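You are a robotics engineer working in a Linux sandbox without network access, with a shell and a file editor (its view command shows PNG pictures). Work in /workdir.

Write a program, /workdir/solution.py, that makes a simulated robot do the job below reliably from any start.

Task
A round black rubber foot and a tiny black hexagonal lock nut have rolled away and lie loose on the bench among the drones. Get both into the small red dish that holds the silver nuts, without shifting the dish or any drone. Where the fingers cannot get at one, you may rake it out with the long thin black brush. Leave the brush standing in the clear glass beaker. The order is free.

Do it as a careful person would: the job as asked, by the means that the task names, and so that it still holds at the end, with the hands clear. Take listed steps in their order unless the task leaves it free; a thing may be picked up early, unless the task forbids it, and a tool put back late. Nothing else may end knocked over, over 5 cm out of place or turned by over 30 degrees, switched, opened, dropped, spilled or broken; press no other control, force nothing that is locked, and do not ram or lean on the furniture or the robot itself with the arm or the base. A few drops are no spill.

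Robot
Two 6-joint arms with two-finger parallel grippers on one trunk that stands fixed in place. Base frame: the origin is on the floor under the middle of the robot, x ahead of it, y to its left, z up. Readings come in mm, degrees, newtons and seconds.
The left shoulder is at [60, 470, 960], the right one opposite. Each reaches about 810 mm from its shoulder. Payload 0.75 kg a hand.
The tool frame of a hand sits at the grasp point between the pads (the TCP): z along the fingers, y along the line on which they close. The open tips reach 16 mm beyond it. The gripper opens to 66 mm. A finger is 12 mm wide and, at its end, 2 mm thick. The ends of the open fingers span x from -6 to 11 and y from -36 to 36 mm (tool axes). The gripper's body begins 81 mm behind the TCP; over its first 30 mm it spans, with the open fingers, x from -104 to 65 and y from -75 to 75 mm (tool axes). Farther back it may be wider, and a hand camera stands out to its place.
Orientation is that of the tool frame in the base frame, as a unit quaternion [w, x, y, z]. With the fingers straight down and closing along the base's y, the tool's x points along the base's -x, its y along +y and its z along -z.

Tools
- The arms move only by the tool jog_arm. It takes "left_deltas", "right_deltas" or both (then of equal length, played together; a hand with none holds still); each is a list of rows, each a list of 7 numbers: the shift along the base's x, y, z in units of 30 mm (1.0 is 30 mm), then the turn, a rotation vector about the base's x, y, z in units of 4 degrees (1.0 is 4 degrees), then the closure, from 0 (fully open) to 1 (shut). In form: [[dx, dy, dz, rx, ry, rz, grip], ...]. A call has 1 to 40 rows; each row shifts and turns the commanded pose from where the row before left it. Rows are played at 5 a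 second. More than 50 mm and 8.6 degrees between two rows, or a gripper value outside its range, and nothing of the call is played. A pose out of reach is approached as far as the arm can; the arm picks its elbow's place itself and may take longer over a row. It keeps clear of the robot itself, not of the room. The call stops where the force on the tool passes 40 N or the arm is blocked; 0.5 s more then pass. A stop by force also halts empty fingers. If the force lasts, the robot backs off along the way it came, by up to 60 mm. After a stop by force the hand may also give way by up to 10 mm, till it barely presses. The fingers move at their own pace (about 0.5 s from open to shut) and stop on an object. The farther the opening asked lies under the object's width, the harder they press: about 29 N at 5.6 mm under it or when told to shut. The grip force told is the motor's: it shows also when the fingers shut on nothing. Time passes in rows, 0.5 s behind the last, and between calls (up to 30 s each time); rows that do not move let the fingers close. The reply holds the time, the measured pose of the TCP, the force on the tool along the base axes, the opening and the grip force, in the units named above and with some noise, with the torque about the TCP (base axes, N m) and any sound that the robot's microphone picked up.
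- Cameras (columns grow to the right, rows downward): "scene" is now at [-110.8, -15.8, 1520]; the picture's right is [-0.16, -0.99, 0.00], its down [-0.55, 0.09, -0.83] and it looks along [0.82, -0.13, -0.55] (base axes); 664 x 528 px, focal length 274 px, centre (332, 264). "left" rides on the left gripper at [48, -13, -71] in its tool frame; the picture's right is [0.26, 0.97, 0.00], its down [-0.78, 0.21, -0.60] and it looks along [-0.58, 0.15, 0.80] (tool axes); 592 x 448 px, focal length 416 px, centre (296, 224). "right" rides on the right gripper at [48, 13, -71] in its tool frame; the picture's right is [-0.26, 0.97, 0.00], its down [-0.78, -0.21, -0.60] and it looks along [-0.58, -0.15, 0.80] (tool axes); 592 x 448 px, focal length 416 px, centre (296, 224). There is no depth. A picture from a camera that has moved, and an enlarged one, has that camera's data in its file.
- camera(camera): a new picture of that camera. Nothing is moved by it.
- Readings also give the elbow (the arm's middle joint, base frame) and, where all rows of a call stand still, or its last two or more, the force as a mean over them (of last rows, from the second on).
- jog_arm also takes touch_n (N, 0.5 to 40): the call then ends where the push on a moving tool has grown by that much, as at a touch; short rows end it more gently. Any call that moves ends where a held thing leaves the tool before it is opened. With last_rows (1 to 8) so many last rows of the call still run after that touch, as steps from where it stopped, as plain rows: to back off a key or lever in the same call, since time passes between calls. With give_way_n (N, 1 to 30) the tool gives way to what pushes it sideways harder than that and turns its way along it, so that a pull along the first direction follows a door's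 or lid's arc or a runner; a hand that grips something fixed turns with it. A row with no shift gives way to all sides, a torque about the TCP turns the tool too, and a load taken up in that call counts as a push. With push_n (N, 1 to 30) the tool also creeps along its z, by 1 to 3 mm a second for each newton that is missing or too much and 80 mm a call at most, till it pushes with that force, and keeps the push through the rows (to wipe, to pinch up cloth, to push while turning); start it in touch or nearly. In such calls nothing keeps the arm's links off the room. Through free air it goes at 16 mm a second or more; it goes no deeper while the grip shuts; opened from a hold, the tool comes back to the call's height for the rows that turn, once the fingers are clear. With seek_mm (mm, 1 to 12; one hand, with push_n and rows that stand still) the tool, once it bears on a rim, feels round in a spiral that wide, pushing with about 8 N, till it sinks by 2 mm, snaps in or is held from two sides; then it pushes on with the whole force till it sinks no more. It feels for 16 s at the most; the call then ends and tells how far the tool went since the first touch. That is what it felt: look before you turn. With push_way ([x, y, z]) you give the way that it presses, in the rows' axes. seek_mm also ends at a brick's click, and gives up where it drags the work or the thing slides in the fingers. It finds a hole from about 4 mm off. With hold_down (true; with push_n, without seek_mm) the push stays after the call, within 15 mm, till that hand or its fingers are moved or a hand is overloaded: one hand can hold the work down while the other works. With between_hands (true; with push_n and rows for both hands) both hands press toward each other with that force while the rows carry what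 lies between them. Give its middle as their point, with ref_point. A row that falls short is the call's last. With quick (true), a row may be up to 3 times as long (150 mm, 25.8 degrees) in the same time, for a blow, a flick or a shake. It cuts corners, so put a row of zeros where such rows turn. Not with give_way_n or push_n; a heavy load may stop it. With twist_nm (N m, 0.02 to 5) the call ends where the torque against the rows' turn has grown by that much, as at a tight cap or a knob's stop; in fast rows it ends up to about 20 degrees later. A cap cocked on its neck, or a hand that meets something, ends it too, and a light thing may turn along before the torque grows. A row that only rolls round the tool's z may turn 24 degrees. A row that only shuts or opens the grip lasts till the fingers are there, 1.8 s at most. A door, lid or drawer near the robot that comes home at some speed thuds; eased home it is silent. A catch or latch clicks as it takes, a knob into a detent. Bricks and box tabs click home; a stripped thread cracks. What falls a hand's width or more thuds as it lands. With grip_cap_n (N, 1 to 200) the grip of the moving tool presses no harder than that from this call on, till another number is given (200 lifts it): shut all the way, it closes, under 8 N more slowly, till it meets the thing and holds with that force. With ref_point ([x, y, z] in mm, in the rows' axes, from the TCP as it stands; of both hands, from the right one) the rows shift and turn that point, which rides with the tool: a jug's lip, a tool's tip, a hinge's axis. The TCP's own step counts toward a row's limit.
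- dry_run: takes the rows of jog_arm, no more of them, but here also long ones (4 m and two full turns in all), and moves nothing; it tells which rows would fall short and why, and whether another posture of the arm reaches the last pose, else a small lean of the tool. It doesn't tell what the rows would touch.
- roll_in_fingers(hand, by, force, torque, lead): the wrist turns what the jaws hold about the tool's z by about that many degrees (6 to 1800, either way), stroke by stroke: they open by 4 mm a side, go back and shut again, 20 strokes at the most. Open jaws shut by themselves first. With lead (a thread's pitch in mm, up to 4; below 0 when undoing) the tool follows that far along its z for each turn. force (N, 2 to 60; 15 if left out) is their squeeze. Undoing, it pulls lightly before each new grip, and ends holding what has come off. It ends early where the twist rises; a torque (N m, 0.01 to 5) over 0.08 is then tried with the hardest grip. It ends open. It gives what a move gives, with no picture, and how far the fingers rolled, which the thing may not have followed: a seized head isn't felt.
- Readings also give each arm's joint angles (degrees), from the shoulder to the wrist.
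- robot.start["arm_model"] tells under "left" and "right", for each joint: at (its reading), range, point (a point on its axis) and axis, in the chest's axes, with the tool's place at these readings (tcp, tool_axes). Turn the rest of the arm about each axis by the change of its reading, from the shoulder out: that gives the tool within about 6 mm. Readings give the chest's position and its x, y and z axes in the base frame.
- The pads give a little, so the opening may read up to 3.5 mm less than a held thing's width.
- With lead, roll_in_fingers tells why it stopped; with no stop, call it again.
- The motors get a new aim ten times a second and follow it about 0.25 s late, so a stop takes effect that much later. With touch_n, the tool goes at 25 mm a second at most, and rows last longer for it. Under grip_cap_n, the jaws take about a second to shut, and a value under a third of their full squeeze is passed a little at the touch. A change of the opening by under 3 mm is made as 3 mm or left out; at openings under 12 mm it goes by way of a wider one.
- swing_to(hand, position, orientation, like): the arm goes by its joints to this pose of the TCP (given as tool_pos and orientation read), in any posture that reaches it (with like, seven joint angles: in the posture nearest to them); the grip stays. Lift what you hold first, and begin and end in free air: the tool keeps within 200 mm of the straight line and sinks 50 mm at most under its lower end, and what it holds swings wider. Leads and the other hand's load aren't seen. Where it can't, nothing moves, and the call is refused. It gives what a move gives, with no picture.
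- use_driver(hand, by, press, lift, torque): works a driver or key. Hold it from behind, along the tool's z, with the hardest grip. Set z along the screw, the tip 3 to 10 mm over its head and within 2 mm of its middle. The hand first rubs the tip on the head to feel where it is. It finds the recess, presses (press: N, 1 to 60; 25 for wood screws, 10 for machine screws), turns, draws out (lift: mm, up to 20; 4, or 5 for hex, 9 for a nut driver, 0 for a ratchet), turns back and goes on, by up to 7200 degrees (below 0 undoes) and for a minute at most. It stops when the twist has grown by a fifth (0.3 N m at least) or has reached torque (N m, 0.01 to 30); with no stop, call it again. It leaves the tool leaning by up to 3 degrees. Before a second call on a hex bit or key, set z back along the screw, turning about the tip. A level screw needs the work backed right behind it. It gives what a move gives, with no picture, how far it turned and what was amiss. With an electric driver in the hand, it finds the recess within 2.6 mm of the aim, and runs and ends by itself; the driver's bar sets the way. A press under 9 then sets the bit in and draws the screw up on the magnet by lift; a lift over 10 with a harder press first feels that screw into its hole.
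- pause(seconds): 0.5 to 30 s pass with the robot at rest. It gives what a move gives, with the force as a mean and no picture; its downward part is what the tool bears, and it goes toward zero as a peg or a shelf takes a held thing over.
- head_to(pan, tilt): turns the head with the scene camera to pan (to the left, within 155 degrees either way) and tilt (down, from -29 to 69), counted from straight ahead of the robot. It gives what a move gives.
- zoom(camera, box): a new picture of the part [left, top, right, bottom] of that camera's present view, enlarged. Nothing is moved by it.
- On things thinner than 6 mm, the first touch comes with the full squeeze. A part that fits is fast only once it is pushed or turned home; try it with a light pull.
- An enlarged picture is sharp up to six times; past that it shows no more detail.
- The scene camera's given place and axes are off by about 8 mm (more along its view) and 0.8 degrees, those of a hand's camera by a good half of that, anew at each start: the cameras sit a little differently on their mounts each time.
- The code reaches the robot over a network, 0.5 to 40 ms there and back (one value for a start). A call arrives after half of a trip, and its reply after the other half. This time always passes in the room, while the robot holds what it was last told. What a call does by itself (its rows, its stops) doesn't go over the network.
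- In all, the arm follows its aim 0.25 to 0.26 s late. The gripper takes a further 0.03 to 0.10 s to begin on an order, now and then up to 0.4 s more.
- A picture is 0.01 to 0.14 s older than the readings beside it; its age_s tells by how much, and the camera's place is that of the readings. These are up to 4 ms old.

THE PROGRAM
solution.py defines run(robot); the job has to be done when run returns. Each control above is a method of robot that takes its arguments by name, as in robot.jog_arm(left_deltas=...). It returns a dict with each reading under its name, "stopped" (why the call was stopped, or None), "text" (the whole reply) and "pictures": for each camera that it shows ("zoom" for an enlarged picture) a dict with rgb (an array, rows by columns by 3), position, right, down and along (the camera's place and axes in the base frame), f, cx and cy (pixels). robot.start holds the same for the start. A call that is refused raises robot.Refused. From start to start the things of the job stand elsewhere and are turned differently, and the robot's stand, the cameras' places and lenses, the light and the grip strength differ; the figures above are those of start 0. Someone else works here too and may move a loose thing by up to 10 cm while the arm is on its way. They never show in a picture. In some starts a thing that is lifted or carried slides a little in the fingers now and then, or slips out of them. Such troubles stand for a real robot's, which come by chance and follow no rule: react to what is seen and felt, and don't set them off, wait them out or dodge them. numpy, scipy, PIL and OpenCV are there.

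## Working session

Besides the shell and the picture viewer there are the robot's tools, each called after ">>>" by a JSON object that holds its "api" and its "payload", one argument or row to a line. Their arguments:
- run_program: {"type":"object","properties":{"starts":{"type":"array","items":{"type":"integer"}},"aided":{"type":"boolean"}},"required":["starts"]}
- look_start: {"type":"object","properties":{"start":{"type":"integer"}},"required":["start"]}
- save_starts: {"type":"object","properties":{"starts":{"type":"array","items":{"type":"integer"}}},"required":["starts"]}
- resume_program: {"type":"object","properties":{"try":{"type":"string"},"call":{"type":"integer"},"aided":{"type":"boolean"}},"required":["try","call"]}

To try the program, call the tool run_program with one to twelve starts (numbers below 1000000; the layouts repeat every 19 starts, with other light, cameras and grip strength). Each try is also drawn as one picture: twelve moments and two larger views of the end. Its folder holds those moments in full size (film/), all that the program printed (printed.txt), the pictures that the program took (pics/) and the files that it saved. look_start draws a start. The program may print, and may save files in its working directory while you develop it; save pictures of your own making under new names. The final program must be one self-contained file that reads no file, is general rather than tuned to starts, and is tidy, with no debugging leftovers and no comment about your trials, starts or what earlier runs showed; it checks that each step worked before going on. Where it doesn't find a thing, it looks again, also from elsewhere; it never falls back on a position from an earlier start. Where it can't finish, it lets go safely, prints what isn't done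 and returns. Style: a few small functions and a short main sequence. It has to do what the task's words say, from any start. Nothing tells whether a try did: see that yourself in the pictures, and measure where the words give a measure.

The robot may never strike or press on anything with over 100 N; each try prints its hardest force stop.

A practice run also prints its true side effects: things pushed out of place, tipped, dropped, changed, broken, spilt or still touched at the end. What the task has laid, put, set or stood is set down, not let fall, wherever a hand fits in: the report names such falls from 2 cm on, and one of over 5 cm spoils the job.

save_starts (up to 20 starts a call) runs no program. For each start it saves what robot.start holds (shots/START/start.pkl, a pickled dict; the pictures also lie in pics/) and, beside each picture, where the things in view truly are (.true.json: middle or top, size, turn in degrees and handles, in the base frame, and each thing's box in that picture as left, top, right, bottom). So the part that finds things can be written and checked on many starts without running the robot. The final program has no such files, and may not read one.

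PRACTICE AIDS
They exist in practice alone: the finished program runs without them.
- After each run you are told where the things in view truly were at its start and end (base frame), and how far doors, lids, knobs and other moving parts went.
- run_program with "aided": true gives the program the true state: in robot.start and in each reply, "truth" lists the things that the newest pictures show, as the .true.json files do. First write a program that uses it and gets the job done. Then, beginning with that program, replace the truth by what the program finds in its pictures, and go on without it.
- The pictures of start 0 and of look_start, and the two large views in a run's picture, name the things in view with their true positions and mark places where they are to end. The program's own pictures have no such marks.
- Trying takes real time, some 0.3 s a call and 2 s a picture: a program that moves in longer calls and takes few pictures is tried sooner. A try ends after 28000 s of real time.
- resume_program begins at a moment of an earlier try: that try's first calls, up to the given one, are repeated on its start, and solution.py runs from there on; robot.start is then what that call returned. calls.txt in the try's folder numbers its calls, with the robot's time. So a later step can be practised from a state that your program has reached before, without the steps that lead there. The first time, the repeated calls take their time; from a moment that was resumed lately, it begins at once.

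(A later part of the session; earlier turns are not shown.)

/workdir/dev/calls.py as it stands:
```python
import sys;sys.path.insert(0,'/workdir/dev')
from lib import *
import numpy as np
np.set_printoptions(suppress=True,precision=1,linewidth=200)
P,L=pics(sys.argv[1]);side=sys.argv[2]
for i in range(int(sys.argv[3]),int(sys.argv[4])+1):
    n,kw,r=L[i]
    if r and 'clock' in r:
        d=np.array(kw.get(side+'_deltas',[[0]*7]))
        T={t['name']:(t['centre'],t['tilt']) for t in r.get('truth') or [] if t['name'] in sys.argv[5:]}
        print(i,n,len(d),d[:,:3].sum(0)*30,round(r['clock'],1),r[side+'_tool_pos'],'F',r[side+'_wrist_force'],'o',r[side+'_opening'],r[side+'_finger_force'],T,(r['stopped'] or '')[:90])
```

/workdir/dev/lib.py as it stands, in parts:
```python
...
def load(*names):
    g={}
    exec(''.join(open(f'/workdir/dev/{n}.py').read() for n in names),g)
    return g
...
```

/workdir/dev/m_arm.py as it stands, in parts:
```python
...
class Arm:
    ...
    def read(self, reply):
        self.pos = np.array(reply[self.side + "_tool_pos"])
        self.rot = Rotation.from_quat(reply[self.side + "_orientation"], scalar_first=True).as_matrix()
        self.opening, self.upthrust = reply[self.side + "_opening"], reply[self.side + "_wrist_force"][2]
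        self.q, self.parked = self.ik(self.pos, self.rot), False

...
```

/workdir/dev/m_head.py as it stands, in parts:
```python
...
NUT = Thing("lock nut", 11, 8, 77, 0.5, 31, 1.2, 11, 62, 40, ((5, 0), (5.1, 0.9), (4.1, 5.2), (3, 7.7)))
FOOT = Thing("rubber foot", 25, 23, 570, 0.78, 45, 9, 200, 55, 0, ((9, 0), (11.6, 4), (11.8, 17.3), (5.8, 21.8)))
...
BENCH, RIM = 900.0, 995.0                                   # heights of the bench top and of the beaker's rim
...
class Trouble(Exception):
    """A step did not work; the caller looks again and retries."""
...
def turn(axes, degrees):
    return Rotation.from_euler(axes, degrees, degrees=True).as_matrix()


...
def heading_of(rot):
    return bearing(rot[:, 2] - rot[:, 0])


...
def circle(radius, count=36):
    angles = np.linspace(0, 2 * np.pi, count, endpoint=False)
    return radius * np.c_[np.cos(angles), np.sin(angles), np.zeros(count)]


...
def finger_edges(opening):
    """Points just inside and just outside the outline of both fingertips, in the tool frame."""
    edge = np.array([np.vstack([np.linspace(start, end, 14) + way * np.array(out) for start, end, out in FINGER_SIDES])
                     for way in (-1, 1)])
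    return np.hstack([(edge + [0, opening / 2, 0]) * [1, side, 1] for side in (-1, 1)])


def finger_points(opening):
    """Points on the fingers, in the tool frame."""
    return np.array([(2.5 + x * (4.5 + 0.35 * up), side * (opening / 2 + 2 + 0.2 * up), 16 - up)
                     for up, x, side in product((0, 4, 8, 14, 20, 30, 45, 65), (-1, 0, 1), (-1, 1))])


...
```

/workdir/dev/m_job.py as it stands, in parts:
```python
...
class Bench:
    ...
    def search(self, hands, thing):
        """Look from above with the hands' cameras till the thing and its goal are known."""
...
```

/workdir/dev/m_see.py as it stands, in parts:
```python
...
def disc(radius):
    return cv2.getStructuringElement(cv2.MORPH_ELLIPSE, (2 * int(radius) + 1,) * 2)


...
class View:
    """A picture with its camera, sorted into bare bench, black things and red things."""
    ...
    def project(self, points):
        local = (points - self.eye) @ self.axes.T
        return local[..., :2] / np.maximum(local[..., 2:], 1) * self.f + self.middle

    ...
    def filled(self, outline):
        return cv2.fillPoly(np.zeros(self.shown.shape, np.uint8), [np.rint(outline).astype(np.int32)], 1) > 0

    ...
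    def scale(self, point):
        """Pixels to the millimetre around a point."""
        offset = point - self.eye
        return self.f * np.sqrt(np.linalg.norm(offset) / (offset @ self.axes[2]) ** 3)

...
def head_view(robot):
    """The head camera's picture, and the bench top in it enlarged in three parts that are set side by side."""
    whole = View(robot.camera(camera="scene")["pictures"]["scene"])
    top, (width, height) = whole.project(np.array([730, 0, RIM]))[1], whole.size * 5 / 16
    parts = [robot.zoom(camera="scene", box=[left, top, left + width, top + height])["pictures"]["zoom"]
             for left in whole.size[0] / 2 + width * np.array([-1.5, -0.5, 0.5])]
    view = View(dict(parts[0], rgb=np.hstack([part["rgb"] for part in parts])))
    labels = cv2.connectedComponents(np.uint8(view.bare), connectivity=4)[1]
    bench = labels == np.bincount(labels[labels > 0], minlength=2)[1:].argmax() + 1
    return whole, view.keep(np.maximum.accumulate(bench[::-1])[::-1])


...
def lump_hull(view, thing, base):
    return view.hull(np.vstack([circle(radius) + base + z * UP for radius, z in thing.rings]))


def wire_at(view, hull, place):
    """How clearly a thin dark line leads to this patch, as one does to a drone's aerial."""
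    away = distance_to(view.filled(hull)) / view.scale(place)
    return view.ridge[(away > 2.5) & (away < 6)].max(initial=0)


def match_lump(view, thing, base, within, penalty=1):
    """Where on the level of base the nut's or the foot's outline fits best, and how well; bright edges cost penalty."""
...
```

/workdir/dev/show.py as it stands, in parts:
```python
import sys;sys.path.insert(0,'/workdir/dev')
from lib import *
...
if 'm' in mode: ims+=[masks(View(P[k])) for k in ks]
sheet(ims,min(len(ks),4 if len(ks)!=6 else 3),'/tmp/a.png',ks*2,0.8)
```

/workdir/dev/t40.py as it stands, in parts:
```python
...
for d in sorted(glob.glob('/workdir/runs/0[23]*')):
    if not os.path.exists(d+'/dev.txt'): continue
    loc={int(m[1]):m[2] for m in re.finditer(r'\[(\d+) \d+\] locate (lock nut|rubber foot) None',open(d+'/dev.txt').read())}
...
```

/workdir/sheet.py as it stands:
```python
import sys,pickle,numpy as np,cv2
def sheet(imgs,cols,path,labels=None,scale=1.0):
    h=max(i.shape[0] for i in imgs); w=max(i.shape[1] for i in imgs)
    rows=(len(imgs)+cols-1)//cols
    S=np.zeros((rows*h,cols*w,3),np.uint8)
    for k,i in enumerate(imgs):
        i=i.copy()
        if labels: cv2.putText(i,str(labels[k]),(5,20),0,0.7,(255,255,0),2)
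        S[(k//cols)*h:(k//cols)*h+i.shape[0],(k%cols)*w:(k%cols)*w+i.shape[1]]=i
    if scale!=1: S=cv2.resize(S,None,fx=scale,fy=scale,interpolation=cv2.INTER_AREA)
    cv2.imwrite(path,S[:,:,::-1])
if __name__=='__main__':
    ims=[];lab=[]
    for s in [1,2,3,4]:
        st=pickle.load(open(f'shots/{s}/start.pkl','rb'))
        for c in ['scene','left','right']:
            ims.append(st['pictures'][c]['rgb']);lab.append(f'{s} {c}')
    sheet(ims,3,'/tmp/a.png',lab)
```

View /workdir/runs/036_start70/film.png

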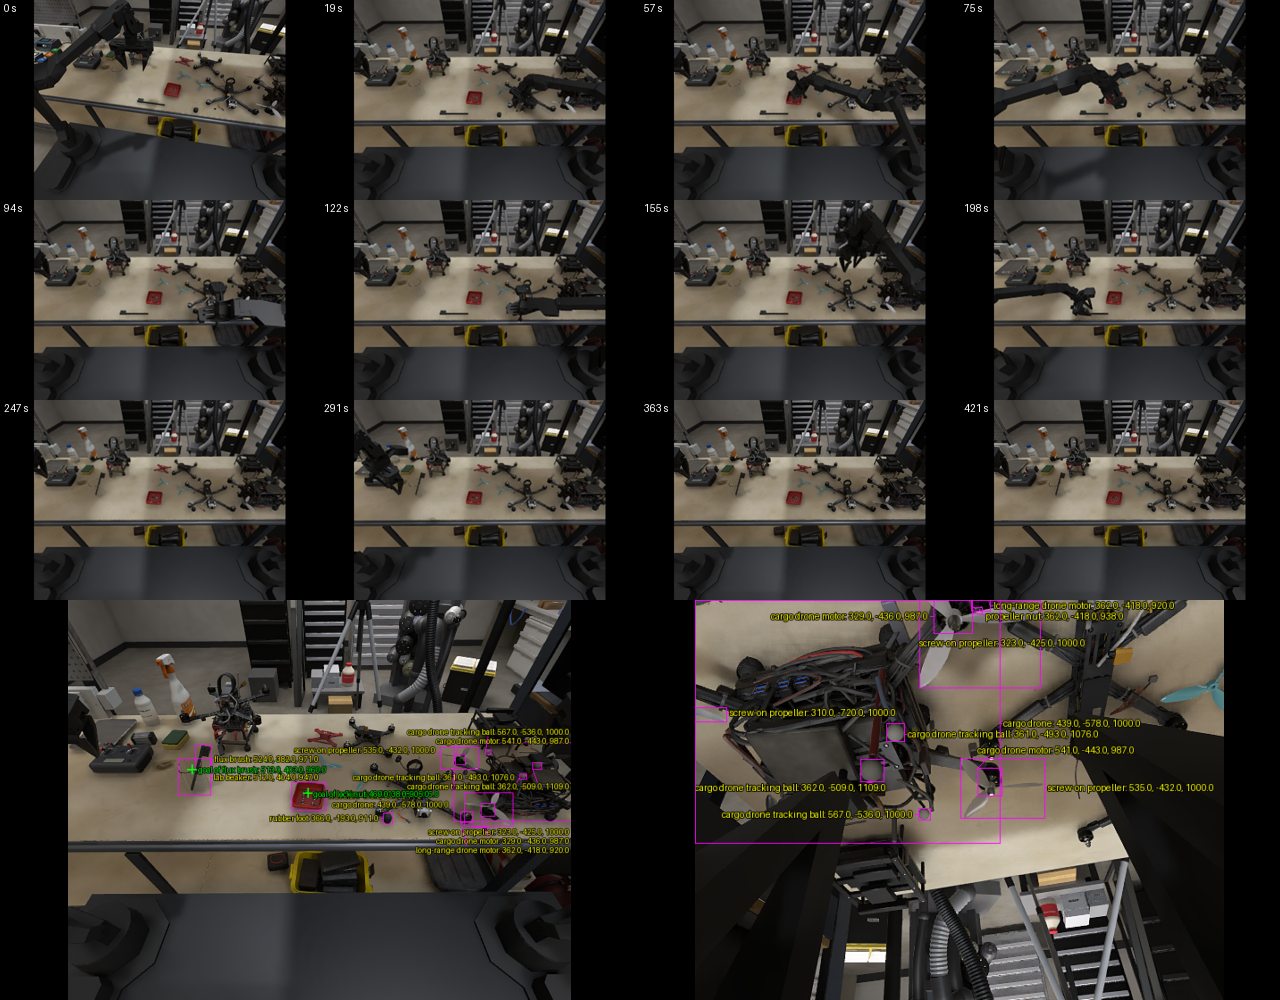

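```bash
cd /workdir/dev; cat lib.py show.py; cat > /tmp/t.py <<'E'
import sys; sys.path.insert(0,'/workdir/dev')
import pickle, numpy as np, cv2
exec(open('/workdir/dev/m_head.py').read()+open('/workdir/dev/m_see.py').read())
log=pickle.load(open('/workdir/runs/036_start70/log.pkl','rb'))
p=np.array([366,-193,911.])
tiles=[]
for i,(n,kw,r) in enumerate(log):
    if i<100 or i>135: continue
    for cam,pic in (r.get('pictures') or {}).items():
        if n not in('camera','zoom'): continue
        v=View(pic); u=v.project(p)
        if (u>0).all() and (u<v.size).all():
            s=int(60*v.scale(p))
            if s<30: continue
            im=pic['rgb']; m=np.dstack([v.black*255,v.bare*200,v.red*255]).astype(np.uint8)
            def crop(a):
                a=cv2.copyMakeBorder(a,s,s,s,s,cv2.BORDER_CONSTANT); x,y=u.astype(int)+s
                return cv2.resize(a[y-s:y+s,x-s:x+s],(240,240),interpolation=cv2.INTER_CUBIC)
            t=np.vstack([crop(im),crop(m)]); 
            b,sc=match_lump(v,FOOT,np.r_[p[:2],900],35)
            cv2.putText(t,f'{i} {cam} {sc:.2f}',(3,15),0,0.5,(255,255,0),1); tiles.append(t); print(i,cam,b,sc,v.scale(p))
tiles=tiles[:12]
while len(tiles)%6: tiles.append(tiles[0]*0)
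cv2.imwrite('/tmp/a.png',np.vstack([np.hstack(tiles[k:k+6]) for k in range(0,len(tiles),6)])[...,::-1])
E
python /tmp/t.py
```

```text
import pickle,glob,json,sys
sys.path.insert(0,'/workdir')
from sheet import sheet
def load(*names):
    g={}
    exec(''.join(open(f'/workdir/dev/{n}.py').read() for n in names),g)
    return g
def masks(v):
    import numpy as np
    im=v.rgb.clip(0,255).astype('uint8').copy()
    im[v.black]=(0,0,255);im[v.red]=(255,0,0);im[~v.black&~v.red&~v.bare]=(0,255,0)
    return im
def pics(run,kinds=('camera','zoom')):
    L=pickle.load(open(glob.glob(f'/workdir/runs/{run}*log.pkl' if run.endswith('/') else f'/workdir/runs/{run}*/log.pkl')[0],'rb'))
    return {i:list(r['pictures'].values())[0] for i,(n,*_,r) in enumerate(L) if n in kinds},L
import sys;sys.path.insert(0,'/workdir/dev')
from lib import *
globals().update(load('m_head','m_see'))
P,L=pics(sys.argv[1]);ks=[int(k) for k in sys.argv[3:]];mode=sys.argv[2]
ims=[P[k]['rgb'] for k in ks] if 'r' in mode else []
if 'm' in mode: ims+=[masks(View(P[k])) for k in ks]
sheet(ims,min(len(ks),4 if len(ks)!=6 else 3),'/tmp/a.png',ks*2,0.8)
103 zoom [ 357.  -196.5  900. ] 0.80256563 1.4747697975879055
107 right [ 397.5 -184.   900. ] 0.66765565 1.5439184401512975
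110 right [ 393.  -183.5  900. ] 0.61213714 1.5352584958674307
113 right [ 366.5 -203.   900. ] 0.8655191 1.2131763381165495
116 right [ 366.  -203.5  900. ] 0.7775213 1.1433650244274525
118 right [ 368. -199.  900.] 0.8903739 1.5425419637071003
120 right [ 396. -179.  900.] 0.7750213 1.5614988779272978
122 right [ 396.5 -182.5  900. ] 0.69533753 1.5718729897753834
130 left [ 389.5 -161.5  900. ] 0.13913782 1.1086191018997094
133 left [ 345.  -199.5  900. ] 0.7131996 0.9717103078680681
```

View /tmp/a.png

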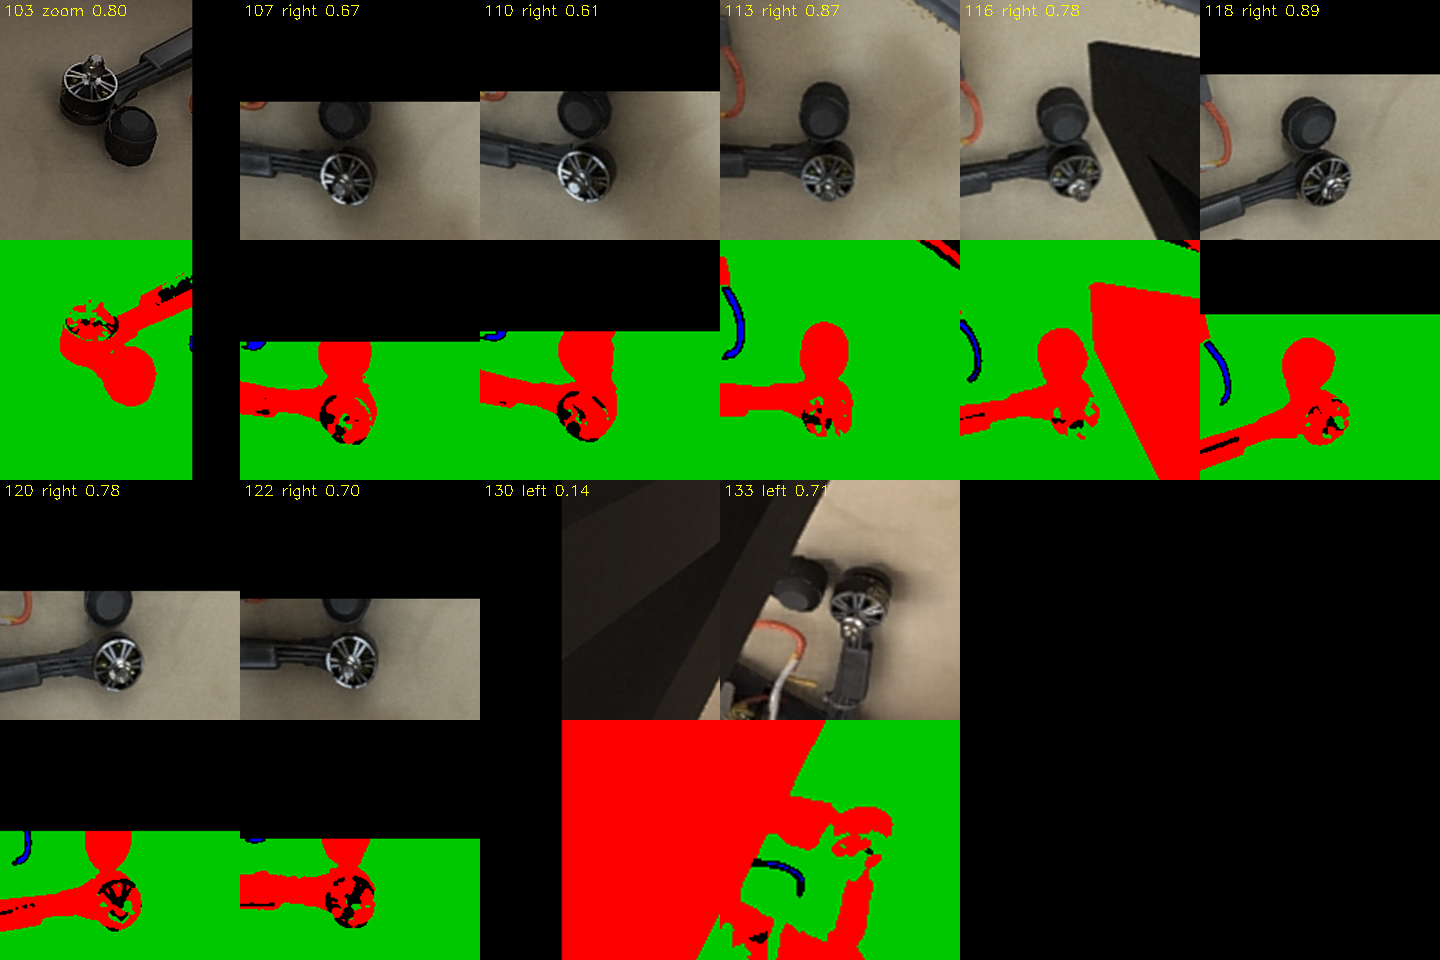

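```bash
cd /workdir/dev; python calls.py 036_start70/ right 84 99 'rubber foot'; python show.py 036_start70/ r 72 74 87 94; cat t31.py | head -50
```

```text
84 jog_arm 2 [ 0.  0. -2.] 108.7 [351.3, -207.1, 917.1] F [0.5, 1.4, 10.1] o 46.2 0.3 {'rubber foot': ([352.0, -198.0, 911.0], 0)} 
85 jog_arm 2 [ 0.  0. -2.] 109.6 [351.4, -206.9, 917.1] F [-2.9, -0.7, 16.5] o 46.6 2.2 {'rubber foot': ([352.0, -198.0, 911.0], 0)} 
86 jog_arm 2 [0.  0.  4.4] 110.5 [351.2, -206.9, 917.0] F [-4.5, -3.7, 6.7] o 46.2 0.8 {'rubber foot': ([352.0, -198.0, 911.0], 0)} 
88 jog_arm 4 [ 3.4  3.7 25.3] 112.9 [351.5, -205.4, 926.2] F [-0.2, 0.4, -10.5] o 45.9 0.0 {'rubber foot': ([352.0, -198.0, 911.0], 0)} 
89 jog_arm 3 [-9.9  2.6 12.8] 114.0 [344.5, -205.0, 939.2] F [2.1, -0.3, -9.8] o 45.9 0.1 {'rubber foot': ([352.0, -198.0, 911.0], 0)} 
90 jog_arm 2 [ -0.8  -0.4 -13.9] 115.1 [343.0, -205.2, 937.9] F [-6.2, -11.3, -0.7] o 45.9 0.1 {'rubber foot': ([352.0, -198.0, 911.0], 0)} 
91 jog_arm 4 [ -2.   -2.3 -11.2] 116.4 [343.2, -205.0, 930.9] F [1.8, 1.5, 7.6] o 45.9 0.1 {'rubber foot': ([352.0, -198.0, 911.0], 0)} 
92 jog_arm 2 [ 0.   0.  -4.9] 117.3 [342.6, -205.0, 926.6] F [2.0, 1.5, 7.4] o 45.9 0.1 {'rubber foot': ([352.0, -198.0, 911.0], 0)} 
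93 jog_arm 2 [ 0.   0.  -0.6] 118.2 [342.3, -204.8, 925.4] F [1.4, 1.7, 7.0] o 45.9 0.0 {'rubber foot': ([352.0, -198.0, 911.0], 0)} 
95 jog_arm 2 [0. 0. 0.] 122.2 [341.4, -205.4, 923.1] F [-3.1, -3.1, 3.4] o 18.4 4.2 {'rubber foot': ([354.0, -196.0, 912.0], 1)} 
96 jog_arm 2 [0. 0. 0.] 123.4 [341.6, -205.7, 923.1] F [-3.2, -5.5, -1.7] o 0.0 17.9 {'rubber foot': ([366.0, -193.0, 911.0], 0)} stopped in row 2 (right hand): the held thing left the tool; the commanded pose is now the
97 jog_arm 2 [0. 0. 0.] 125.3 [341.7, -205.5, 922.9] F [-2.9, -4.9, -2.1] o 11.9 0.1 {'rubber foot': ([366.0, -193.0, 911.0], 0)} 
98 jog_arm 7 [-16.5  -1.1 159.2] 127.3 [327.6, -204.7, 1072.8] F [1.2, -0.7, -9.4] o 11.9 0.2 {'rubber foot': ([366.0, -193.0, 911.0], 0)} 
99 jog_arm 12 [ -73.9 -228.   156.3] 130.2 [258.1, -430.6, 1237.6] F [0.5, 2.4, -10.1] o 66.0 0.0 {'rubber foot': ([366.0, -193.0, 911.0], 0)} 
import sys;sys.path.insert(0,'/workdir/dev')
from lib import *
G=load('m_head','m_see','m_arm','m_job');globals().update(G)
np.set_printoptions(suppress=True,precision=0,linewidth=200)
rng=np.random.default_rng(int(sys.argv[1]));seen={}
for d in sorted(glob.glob('/workdir/runs/02[1-4]*')+glob.glob('/workdir/runs/03*')): seen[int(d.split('start')[1])%19]=d
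class R: pass
for lay,d in sorted(seen.items()):
    L=pickle.load(open(d+'/log.pkl','rb'));r=R();r.start=L[0][2]
    hands=[Hand(r,s) for s in('left','right')];T={}
    for e in L[:11]:
        for t in e[2].get('truth') or []: T.setdefault(t['name'],t)
    out=[]
    for rep in range(2):
        e=np.r_[rng.uniform(-30,30),rng.uniform(-25,25),0];mv=np.r_[rng.uniform(-70,70,2)*rep,0]
        at=lambda n:np.r_[T[n]['centre'][:2],BENCH]+e
        b=R();b.placed=set();b.dish=Dish(at('nut dish'),turn('z',T['nut dish']['yaw']),300,0);b.view=R();b.view.eye=np.array([-100,0,1500.])
        b.contents=[(SPARE,np.array([x,y,0.])) for x,y in((-1,-18),(-21,11),(22,-17),(-25,-15),(28,16),(1,18))]
        b.obstacles=lambda v,p:KDTree(np.array([[0,0,0.]]));b.beaker=at('lab beaker')+95*UP
        for t,n in((NUT,'lock nut'),(FOOT,'rubber foot')):
            s=Sight((at(n) if n in T else at('flux brush')+[13,-365,0])+mv,None,None)
            try:
                h,rot=plan_lump(hands,b,t,s);pos=grasp_pose(t,s.place,rot);h.load=Load(t,pos,rot,(s.place-pos)@rot);h.opening=t.width-2
                spot,r2=plan_spot(h,b,-e);p2=b.dish.middle+b.dish.rot@spot-e-r2@h.load.base
                back=30*r2[:,0]+(75-30*r2[2,0])/r2[2,2]*r2[:,2]
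                out.append(f'{n[0]}:{h.side[0]} {tilt_of(rot):.0f}>{tilt_of(r2):.0f} lift{h.margin(pos+t.lift*UP,rot):.0f} m{h.margin(p2,r2):.0f}/{h.margin(p2+back+10*UP,r2):.0f}')
            except Trouble as x: out.append(f'FAIL {x} {s.place}')
        try: plan_brush(hands,b,Sight(at('flux brush')+[0,42,0]+mv,-90,None))
        except Trouble as x: out.append(f'FAIL {x} {at("flux brush")+mv}')
    print(lay,' | '.join(out),flush=True)
```

View /tmp/a.png

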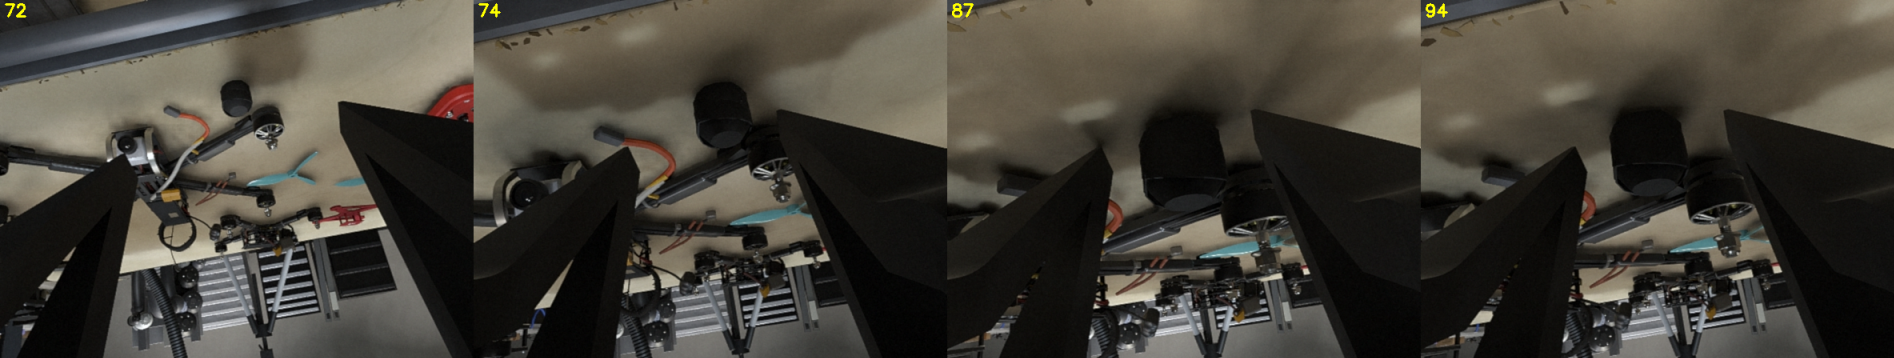

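```bash
cd /workdir/dev; cat > t50.py <<'E'
import sys,re;sys.path.insert(0,'/workdir/dev')
from lib import *
for d in sorted(glob.glob('/workdir/runs/03[0-9]*')):
    txt=open(d+'/dev.txt').read()
    L=None
    for m in re.finditer(r'plan rubber foot (\S+) (\w+) tilt (\d+) swing (\S+).*?\n((?:.*\n)*?)(?:Trouble.*|.*lifted.*)',txt):
        body=m.group(5)
        if 'centred' not in body: continue
        L=L or pickle.load(open(d+'/log.pkl','rb'))
        i=int(re.search(r'\[(\d+) \d+\] centred',body).group(1));s=m.group(2)
        tr=re.findall(r'track (\[.*?\]) (\d+)',body)
        print(d[-11:],s[0],'tilt',m.group(3),'open',L[i+1][2][s+'_opening'],L[i+2][2][s+'_opening'],' '.join(f'{a.replace(" ]","]")}{b}' for a,b in tr[1:]).replace('  ',' ').replace(' 0.]',']'), 'TROUBLE' if 'Trouble' in m.group(0) else '')
E
python t50.py
```

```text
030_start12 r tilt 15 open 23.1 21.1 [ 0.5 -7.3]90 [ 2. -3.5]72 [0.1 0.5]82 
030_start17 l tilt 20 open 22.8 20.9 [-2.  1.9]95 [-2.7 2.5]97 [ 1. -1.1]95 
030_start22 l tilt 10 open 22.1 20.4 [-4.3 -4.4]92 [-2.9 -3.2]85 [0.8 0.4]88 
030_start24 r tilt 30 open 22.6 21.1 [-2.1 4.7]96 [-1.  0.5]98 [0.9 0.6]98 
030_start27 r tilt 30 open 22.3 20.4 [-2.6 6.9]96 [-1. 2.]95 [0.8 0.3]95 
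030_start30 r tilt 25 open 22.8 20.7 [-2.2 1.5]98 [-0.5 2.5]95 [-0.6 -0.2]96 
030_start32 l tilt 30 open 23.2 21.2 [7. 0.9]91 [ 3.4 -1.2]92 [ 0. -1.]90 
030_start33 r tilt 15 open 22.7 21.0 [-1.8 -0.8]91 [-0.6 0.2]92 [ 0.1 -0.4]93 
031_start32 l tilt 30 open 23.0 21.0 [5.4 1.5]91 [ 3.6 -0.5]90 [ 0.5 -2. ]90 
031_start33 r tilt 20 open 23.0 21.0 [-2.3 -1.4]94 [-1.1 -0.2]91 [0.5 0.4]92 
031_start34 r tilt 15 open 22.8 20.9 [ 6.3 -5.3]97 [ 3.6 -2.9]97 [-0.2 0.6]97 
031_start35 l tilt 30 open 21.6 19.8 [7.3 2.1]89 [7.5 1.5]91 [ 2.2 -0. ]88 
031_start36 l tilt 15 open 22.7 20.8 [-0.6 1.8]91 [ 0.1 -0.8]97 [-0.4 1.3]96 
031_start37 l tilt 15 open 23.2 21.4 [-0.1 2.4]80 [-1.  1.5]90 [0. 0.]88 
031_start38 r tilt 30 open 22.8 20.5 [ 3.1 -1.1]94 [1. 0.]89 [0.4 0.7]89 
031_start39 r tilt 20 open 22.7 21.0 [ 0.4 -3.3]90 [ 0.2 -1.3]90 [0.3 0.3]93 
032_start40 r tilt 5 open 23.2 21.4 [0.5 2.9]97 [0.5 1.5]91 [-0.4 0.1]92 
032_start41 l tilt 0 open 22.0 20.0 [-5.1 -3.3]95 [-3. -2.3]92 [0.4 0.]93 
032_start42 r tilt 10 open 23.2 21.2 [ 0.1 -0.4]95 [ 0.8 -0.4]94 [-0.1 0.2]95 
032_start43 l tilt 25 open 22.7 20.5 [ 1.2 -2.5]96 [ 0.5 -1. ]95 [0. 0.]97 
032_start44 r tilt 30 open 22.8 20.8 [-0.4 1. ]96 [-1.2 -0.5]97 [1.2 0.5]97 
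032_start45 r tilt 20 open 23.1 21.2 [-1. -2.2]95 [ 0.4 -0.6]96 [-0.3 -0.1]96 
032_start46 r tilt 30 open 23.4 21.4 [-19.  -5.5 ]55 [-10.  5. ]92 [2.5 0.5]93 
032_start47 r tilt 35 open 23.0 21.3 [ 2.1 -0.3]96 [-0.5 -0.5]95 [0.3 0.]92 
032_start48 r tilt 35 open 23.0 21.0 [ 1.3 -3.5]98 [-6.5 -5.5]89 [5. 4.]89 [0.8 0.1]93 
032_start49 r tilt 30 open 22.1 20.3 [-1.5 1.5]95 [-0.5 1.5]85 [-0.5 0. ]86 
033_start42 r tilt 5 open 22.9 20.9 [-0.6 1. ]94 [-0.3 0.1]90 [0.1 0.2]92 
033_start50 r tilt 15 open 23.0 21.6 [ -1.3 -10.1 ]93 [ 2.5 -4. ]78 [0.3 0.7]86 
033_start51 r tilt 25 open 23.1 21.1 [3.4 3.7]97 [3. 3.5]94 [-0.2 -0.3]95 
033_start52 r tilt 20 open 22.8 21.0 [-3. -1.5]97 [-1.4 -0.1]96 [0.2 0.3]96 
033_start53 r tilt 10 open 22.5 20.5 [ 6.8 -6.2]97 [ 3.4 -3.4]92 [0.1 0.8]92 
033_start54 l tilt 30 open 21.2 19.6 [6.4 3.8]91 [5.5 1.]92 [ 2.1 -0.5]94 
033_start55 l tilt 20 open 22.9 21.0 [-1.1 2.1]94 [-1.2 1.3]96 [ 0.5 -0.1]96 
033_start56 l tilt 15 open 22.8 20.8 [-1.1 3.6]91 [-1.1 2.2]91 [ 0.2 -1. ]92 
033_start57 r tilt 25 open 23.0 21.5 [3.8 2.]90 [1.7 1.1]92 [-0. -0.3]91 
034_start40 r tilt 5 open 23.2 21.7 [0.5 2.6]97 [0.4 1.9]90 [-0.1 -0.5]92 
034_start51 r tilt 25 open 23.1 21.1 [3.6 3.5]97 [3. 3.5]96 [-0.9 -0.8]97 
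034_start58 r tilt 25 open 22.6 20.4 [-1. -7.8]92 [ 0.8 -2.5]91 [0.3 0.8]90 
034_start59 r tilt 5 open 22.9 21.2 [0.1 1.5]95 [0.7 1.4]89 [-0.6 -0.4]90 
034_start60 l tilt 5 open 23.3 21.4 [-5. -3.1]96 [-1.5 -4. ]90 [-0.2 0.5]93 
034_start61 r tilt 5 open 23.2 21.4 [-1.8 0.9]93 [-0.5 0.2]88 [ 0.1 -0. ]90 
034_start62 l tilt 25 open 22.5 20.3 [ 0.1 -2.8]94 [-0.2 -1. ]94 [-0.1 0.4]97 
034_start63 l tilt 35 open 20.4 18.3 [3.9 0.]95 [1.4 0.1]93 [-1.1 0.1]95 TROUBLE
034_start63 r tilt 35 open 22.5 20.9 [-4.5 -4.7]97 [-3.3 -2. ]90 [2. 1.4]92 
034_start64 r tilt 25 open 23.2 21.1 [-2.2 -4.3]97 [-0.2 -1.6]97 [-0.5 -0.1]96 
034_start65 r tilt 25 open 22.9 20.8 [-10.5 -3.5 ]97 [-2.7 1.8]90 [ 1.3 -0.2]91 
034_start66 r tilt 40 open 23.1 21.8 [ 0.5 -0.7]98 [ 0.8 -0. ]96 [-1.2 -0.3]94 
034_start67 r tilt 30 open 23.0 21.4 [ 0.3 -2.8]98 [-1. -2.]97 [-0.2 -0. ]96 
035_start62 l tilt 25 open 22.1 20.3 [ 0.1 -2.5]95 [ 0. -1.4]96 [ 0. -0.]98 
035_start68 r tilt 25 open 23.0 21.1 [-3.  1.5]98 [-0.5 0.5]81 [ 0. -0.5]85 
035_start69 r tilt 15 open 22.7 20.8 [-1.2 -9.9]91 [ 1. -4.]77 [1. 1.]82 
035_start70 r tilt 25 open 23.1 21.1 [2. 2.]90 [0.5 0.5]84 [1. 1.]86 
035_start71 r tilt 15 open 23.1 21.4 [ 0.5 -0.4]94 [0.5 0.1]96 [-0.4 -0.2]97 
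035_start72 r tilt 15 open 22.4 20.4 [ 7.5 -5.7]96 [ 3.7 -2.2]94 [-0.5 0.2]97 
035_start73 l tilt 30 open 22.6 20.8 [4.2 2.4]91 [6. 2.]95 [2.8 0.4]91 [-0.3 0. ]91 
035_start74 l tilt 15 open 23.1 21.1 [-1.7 2.7]95 [-2.4 1.7]97 [ 0.5 -0.6]97 
035_start75 l tilt 10 open 23.2 21.6 [0.3 2.8]96 [0.2 1.]91 [ 0. -0.3]94 
035_start76 r tilt 30 open 22.5 20.5 [ 3. -0.6]95 [ 0.5 -0.5]93 [ 1. -0.1]90 
035_start77 r tilt 20 open 23.1 21.1 [ 4.6 -1. ]93 [2. 0.5]92 [-0.4 0.5]92 
035_start78 r tilt 5 open 23.4 21.8 [0.2 2.9]94 [0. 1.4]90 [-0.1 -0.2]91 
036_start70 r tilt 30 open 18.4 0.0 [2. 4.5]77 [-8.  2.5]86 [ 1. -1.]81 TROUBLE
036_start73 l tilt 30 open 21.7 19.8 [3.7 2.1]91 [6. 2.]96 [2. 0.3]90 
036_start79 l tilt 5 open 23.1 20.9 [-4.1 -3.4]94 [-2.3 -3.5]87 [-0.1 0.7]91 
036_start80 r tilt 5 open 22.8 20.9 [-1.4 -0.2]93 [-0.5 0.2]89 [-0.3 -0.1]90 
036_start81 l tilt 25 open 22.7 20.7 [ 1.6 -4.2]97 [ 0. -0.7]97 [0.4 0.1]97 
036_start82 l tilt 30 open 22.5 20.5 [ 2.5 11. ]82 [0.5 2.5]90 [ 0. -1.]87 
036_start83 r tilt 20 open 23.0 21.2 [-2.7 -2. ]97 [-0.8 -1.8]96 [0.2 0.4]96 
036_start84 r tilt 30 open 22.6 20.8 [-3.4 5.7]96 [-2.  1.5]95 [ 0.9 -0.2]96 
036_start85 r tilt 35 open 22.9 21.1 [2.1 0.7]96 [-0.5 -0.5]96 [-0.2 0.5]94 
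036_start86 r tilt 35 open 23.0 21.2 [-0.9 -5.6]97 [-2.5 -3.5]85 [1.6 1.2]93 
036_start87 r tilt 20 open 22.9 21.2 [ 2.3 -0.1]96 [1.5 0.]89 [-0.2 0. ]92 
036_start88 r tilt 20 open 22.7 20.8 [ -2.4 -10.9 ]89 [ 1.5 -3.5]80 [1. 1.]84 
```

```bash
cd /workdir/dev; cat > t51.py <<'E'
import sys,re;sys.path.insert(0,'/workdir/dev')
from lib import *
G=load('m_head','m_see','m_arm','m_job');globals().update(G)
np.set_printoptions(suppress=True,precision=1,linewidth=200)
tiles=[];names=[]
for d in sys.argv[1:]:
    d=glob.glob('/workdir/runs/'+d)[0]
    txt=open(d+'/dev.txt').read();L=pickle.load(open(d+'/log.pkl','rb'))
    for m in re.finditer(r'plan rubber foot (\S+) (\w+) tilt (\d+) swing (\S+).*?\n((?:.*\n)*?)(?:Trouble.*|.*lifted.*)',txt):
        body=m.group(5)
        if 'centred' not in body: continue
        i,z=re.search(r'\[(\d+) \d+\] centred (\S+)',body).groups();i=int(i);z=float(z);s=m.group(2)
        mount=np.array(re.findall(r'mount \[(.*?)\]',body)[-1].split(),float)
        r=L[i-1][2];pos=np.array(r[s+'_tool_pos']);rot=Rotation.from_quat(r[s+'_orientation'],scalar_first=True).as_matrix()
        pic=L[i][2]['pictures'][s];v=View(pic);told=(v.eye-pos)@rot;v.eye=pos+rot@mount
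        p0=pos+rot@[2.5,0,12];p0[2]=z
        base,sc=match_lump(v,FOOT,p0,19,0)
        im=(255*(pic['rgb']/255.)**0.5).astype(np.uint8).copy()
        cv2.polylines(im,[lump_hull(v,FOOT,base).round().astype(np.int32)],True,(255,0,0),1)
        for q in v.project(finger_edges(r[s+'_opening']).mean(axis=0)@rot.T+pos): cv2.circle(im,tuple(q.round().astype(int).tolist()),1,(0,255,0),-1)
        tiles.append(im[40:330,120:480]);names.append(d[-11:]+' %.1f'%L[i+1][2][s+'_opening'])
        T=[t for e in L[:i+1] for t in e[2].get('truth') or [] if t['name']=='rubber foot'][-1]
        print(d[-11:],s,'open',L[i+1][2][s+'_opening'],'z',z,'tip',round(pos[2]+(finger_points(45)@rot[2]).min()-z,1),'mount-told',(mount-told)@turn('y',30).T,'true-est',(np.array(T['centre'])-base)@turn('z',heading_of(rot)),'after gentle',(np.array(L[i+1][2][s+'_tool_pos'])-pos)@turn('z',heading_of(rot)))
        break
sheet(tiles,4,'/tmp/a.png',names,1.2)
E
python t51.py 036_start70 031_start35 033_start54 034_start63 036_start73 031_start32 036_start85 034_start66
```

```text
036_start70 right open 18.4 z 899.6 tip 8.3 mount-told [ 3.1  3.5 -2.7] true-est [ 4.9  7.7 11.4] after gentle [-0.9 -0.5 -2.3]
031_start35 left open 21.6 z 896.6 tip 11.4 mount-told [-3.9 -1.4  5.7] true-est [ 4.8 -4.9 14.4] after gentle [ 1.   0.7 -0.7]
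033_start54 left open 21.2 z 896.6 tip 9.3 mount-told [ 6.7  3.4 -0.4] true-est [ 7.5 -5.3 14.4] after gentle [ 0.4  0.6 -1.1]
034_start63 left open 20.4 z 903.7 tip 9.3 mount-told [ 1.1 -3.3 -0.3] true-est [ 9.1 -2.5  7.3] after gentle [-0.4 -0.5  0.3]
036_start73 left open 21.7 z 896.3 tip 10.3 mount-told [-0.1 -0.2  3. ] true-est [ 5.  -5.4 14.7] after gentle [ 0.8  0.5 -1.6]
031_start32 left open 23.0 z 898.0 tip 8.8 mount-told [-0.6  0.9  6.1] true-est [  7.6 -10.1  13. ] after gentle [-0.8 -0.1 -2.5]
036_start85 right open 22.9 z 901.2 tip 9.1 mount-told [ 1.6 -2.9 -5.6] true-est [3.  0.1 9.8] after gentle [-0.7 -1.8 -1.3]
034_start66 right open 23.1 z 901.2 tip 8.6 mount-told [ 1.4 -2.7  6.4] true-est [1.9 0.9 9.8] after gentle [-0.3  1.7 -1.7]
```

View /tmp/a.png

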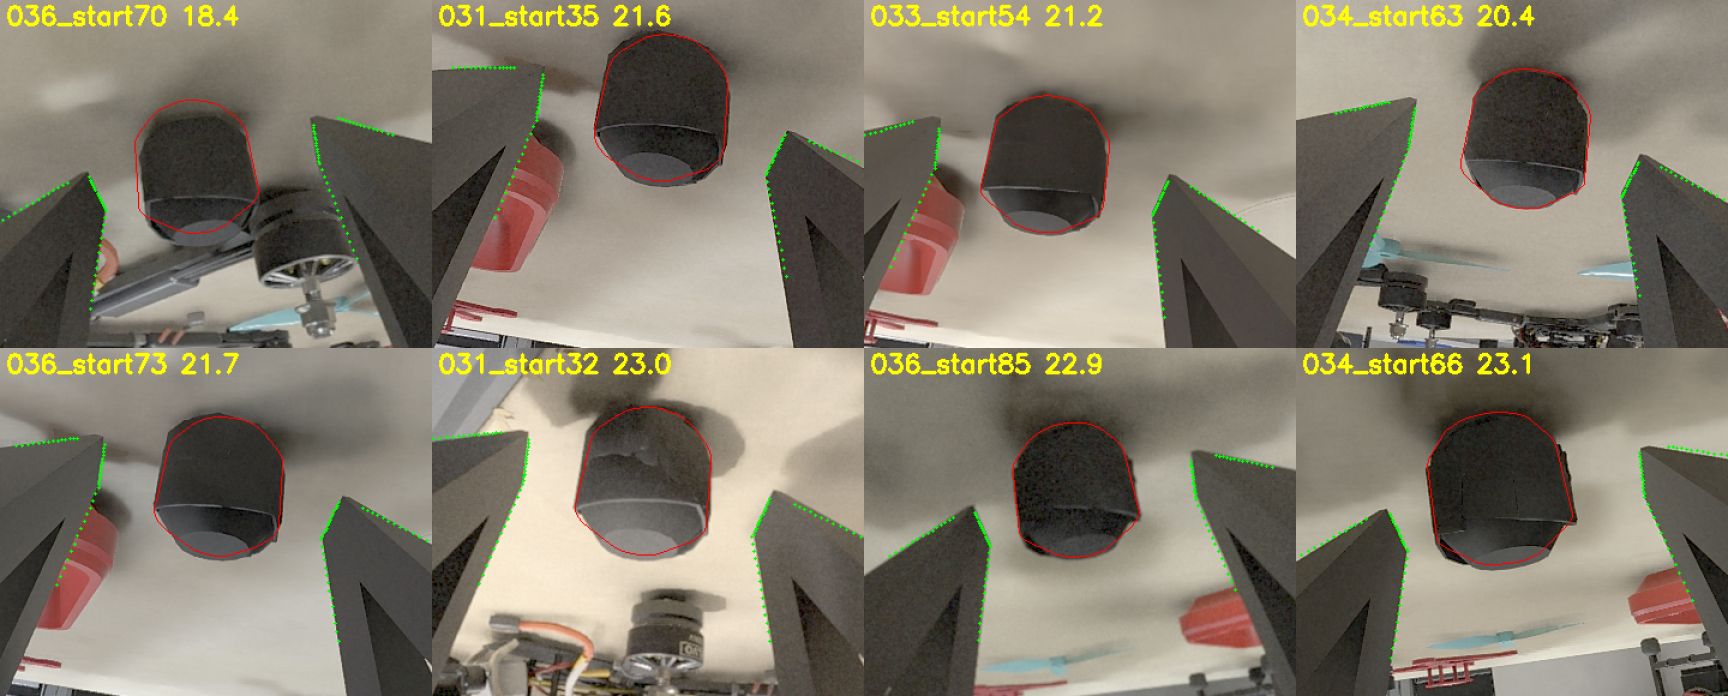

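```bash
cd /workdir/dev; cat > t52.py <<'E'
import sys,re;sys.path.insert(0,'/workdir/dev')
from lib import *
G=load('m_head','m_see','m_arm','m_job');globals().update(G)
np.set_printoptions(suppress=True,precision=0,linewidth=200)
class Replay:
    def __init__(s,L,i): s.L,s.i=L,i
    def nxt(s,**k):
        r=s.L[s.i][2];s.i+=1;return r
    camera=zoom=nxt
def score_map(view,thing,base,within):
    keep={}
    es=G['edge_scores']
    def spy(*a):
        r=es(*a);keep.setdefault('s',[]).append(r);keep['p']=a[2];return r
    G['edge_scores']=spy;G['match_lump'](view,thing,base,within);G['edge_scores']=es
    return keep['p'],np.max(keep['s'],axis=0)
out=[];tiles=[];names=[]
for d in sys.argv[1:]:
    d=glob.glob('/workdir/runs/'+d)[0];L=pickle.load(open(d+'/log.pkl','rb'))
    T={}
    for e in L:
        for t in e[2].get('truth') or []: T[t['name']]=t
    drone=np.array(T['long-range drone']['centre'],float) if 'long-range drone' in T else np.array([485,-305,0.])
    i=[i for i,e in enumerate(L) if e[0]=='camera' and e[1]['camera']=='scene'][-1]
    whole,v=head_view(Replay(L,i))
    for thing in NUT,FOOT:
        for dx in(-160,-80,0,80):
            for dy in(0,80,160,240):
                c=np.r_[drone[:2]+[dx,dy],BENCH];P,S=score_map(v,thing,c,40)
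                pk=(S==cv2.dilate(S,disc(10)))&(S>0.66)
                for b,s in zip(P[pk],S[pk]):
                    h=lump_hull(v,thing,b);f=v.filled(h)
                    if not f.any(): continue
                    bl=v.black[f].mean();w=wire_at(v,h,b)
                    if bl>0.6:
                        print(d[-11:],thing.name,(b-drone)[:2],'score %.2f black %.2f wire %.2f'%(s,bl,w),flush=True)
                        u=v.project(b).astype(int);im=cv2.copyMakeBorder(v.rgb.clip(0,255).astype('uint8'),50,50,50,50,0)[u[1]:u[1]+100,u[0]:u[0]+100]
                        tiles.append(cv2.resize(im,(160,160)));names.append('%s%.2f %.2f'%(thing.name[0],s,bl))
sheet(tiles[:50],10,'/tmp/a.png',names,1)
E
time python t52.py 036_start70 036_start80 036_start81 036_start84 036_start87 036_start88
```

```text
036_start70 lock nut [-40.  -3.] score 0.71 black 0.79 wire 0.44
036_start70 lock nut [-40.  -3.] score 0.66 black 0.79 wire 0.44
036_start70 rubber foot [-128.  109.] score 0.82 black 0.99 wire 0.25
036_start70 rubber foot [ 96. 116.] score 0.80 black 0.87 wire 0.49
036_start80 lock nut [-43. -38.] score 0.79 black 0.83 wire 0.31
036_start81 lock nut [-72. -34.] score 0.80 black 0.90 wire 0.28
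036_start81 rubber foot [102. 104.] score 0.70 black 0.82 wire 0.37
036_start81 rubber foot [ 96. 106.] score 0.71 black 0.91 wire 0.42
036_start84 lock nut [-54. -22.] score 0.83 black 0.83 wire 0.26
036_start84 lock nut [-57.  12.] score 0.66 black 0.84 wire 0.15
036_start84 rubber foot [116. 120.] score 0.66 black 0.85 wire 0.35
036_start84 rubber foot [116. 120.] score 0.71 black 0.85 wire 0.35
036_start87 lock nut [-70. -21.] score 0.80 black 0.87 wire 0.28
036_start87 lock nut [-24.   4.] score 0.70 black 0.68 wire 0.39
036_start87 rubber foot [100. 120.] score 0.74 black 0.82 wire 0.44
036_start87 rubber foot [ 96. 122.] score 0.82 black 0.87 wire 0.37
036_start88 lock nut [  8. -20.] score 0.67 black 0.77 wire 0.39
036_start88 lock nut [-24.  -8.] score 0.70 black 0.99 wire 0.36
real	1m57.129s
user	1m42.708s
sys	0m14.551s
```

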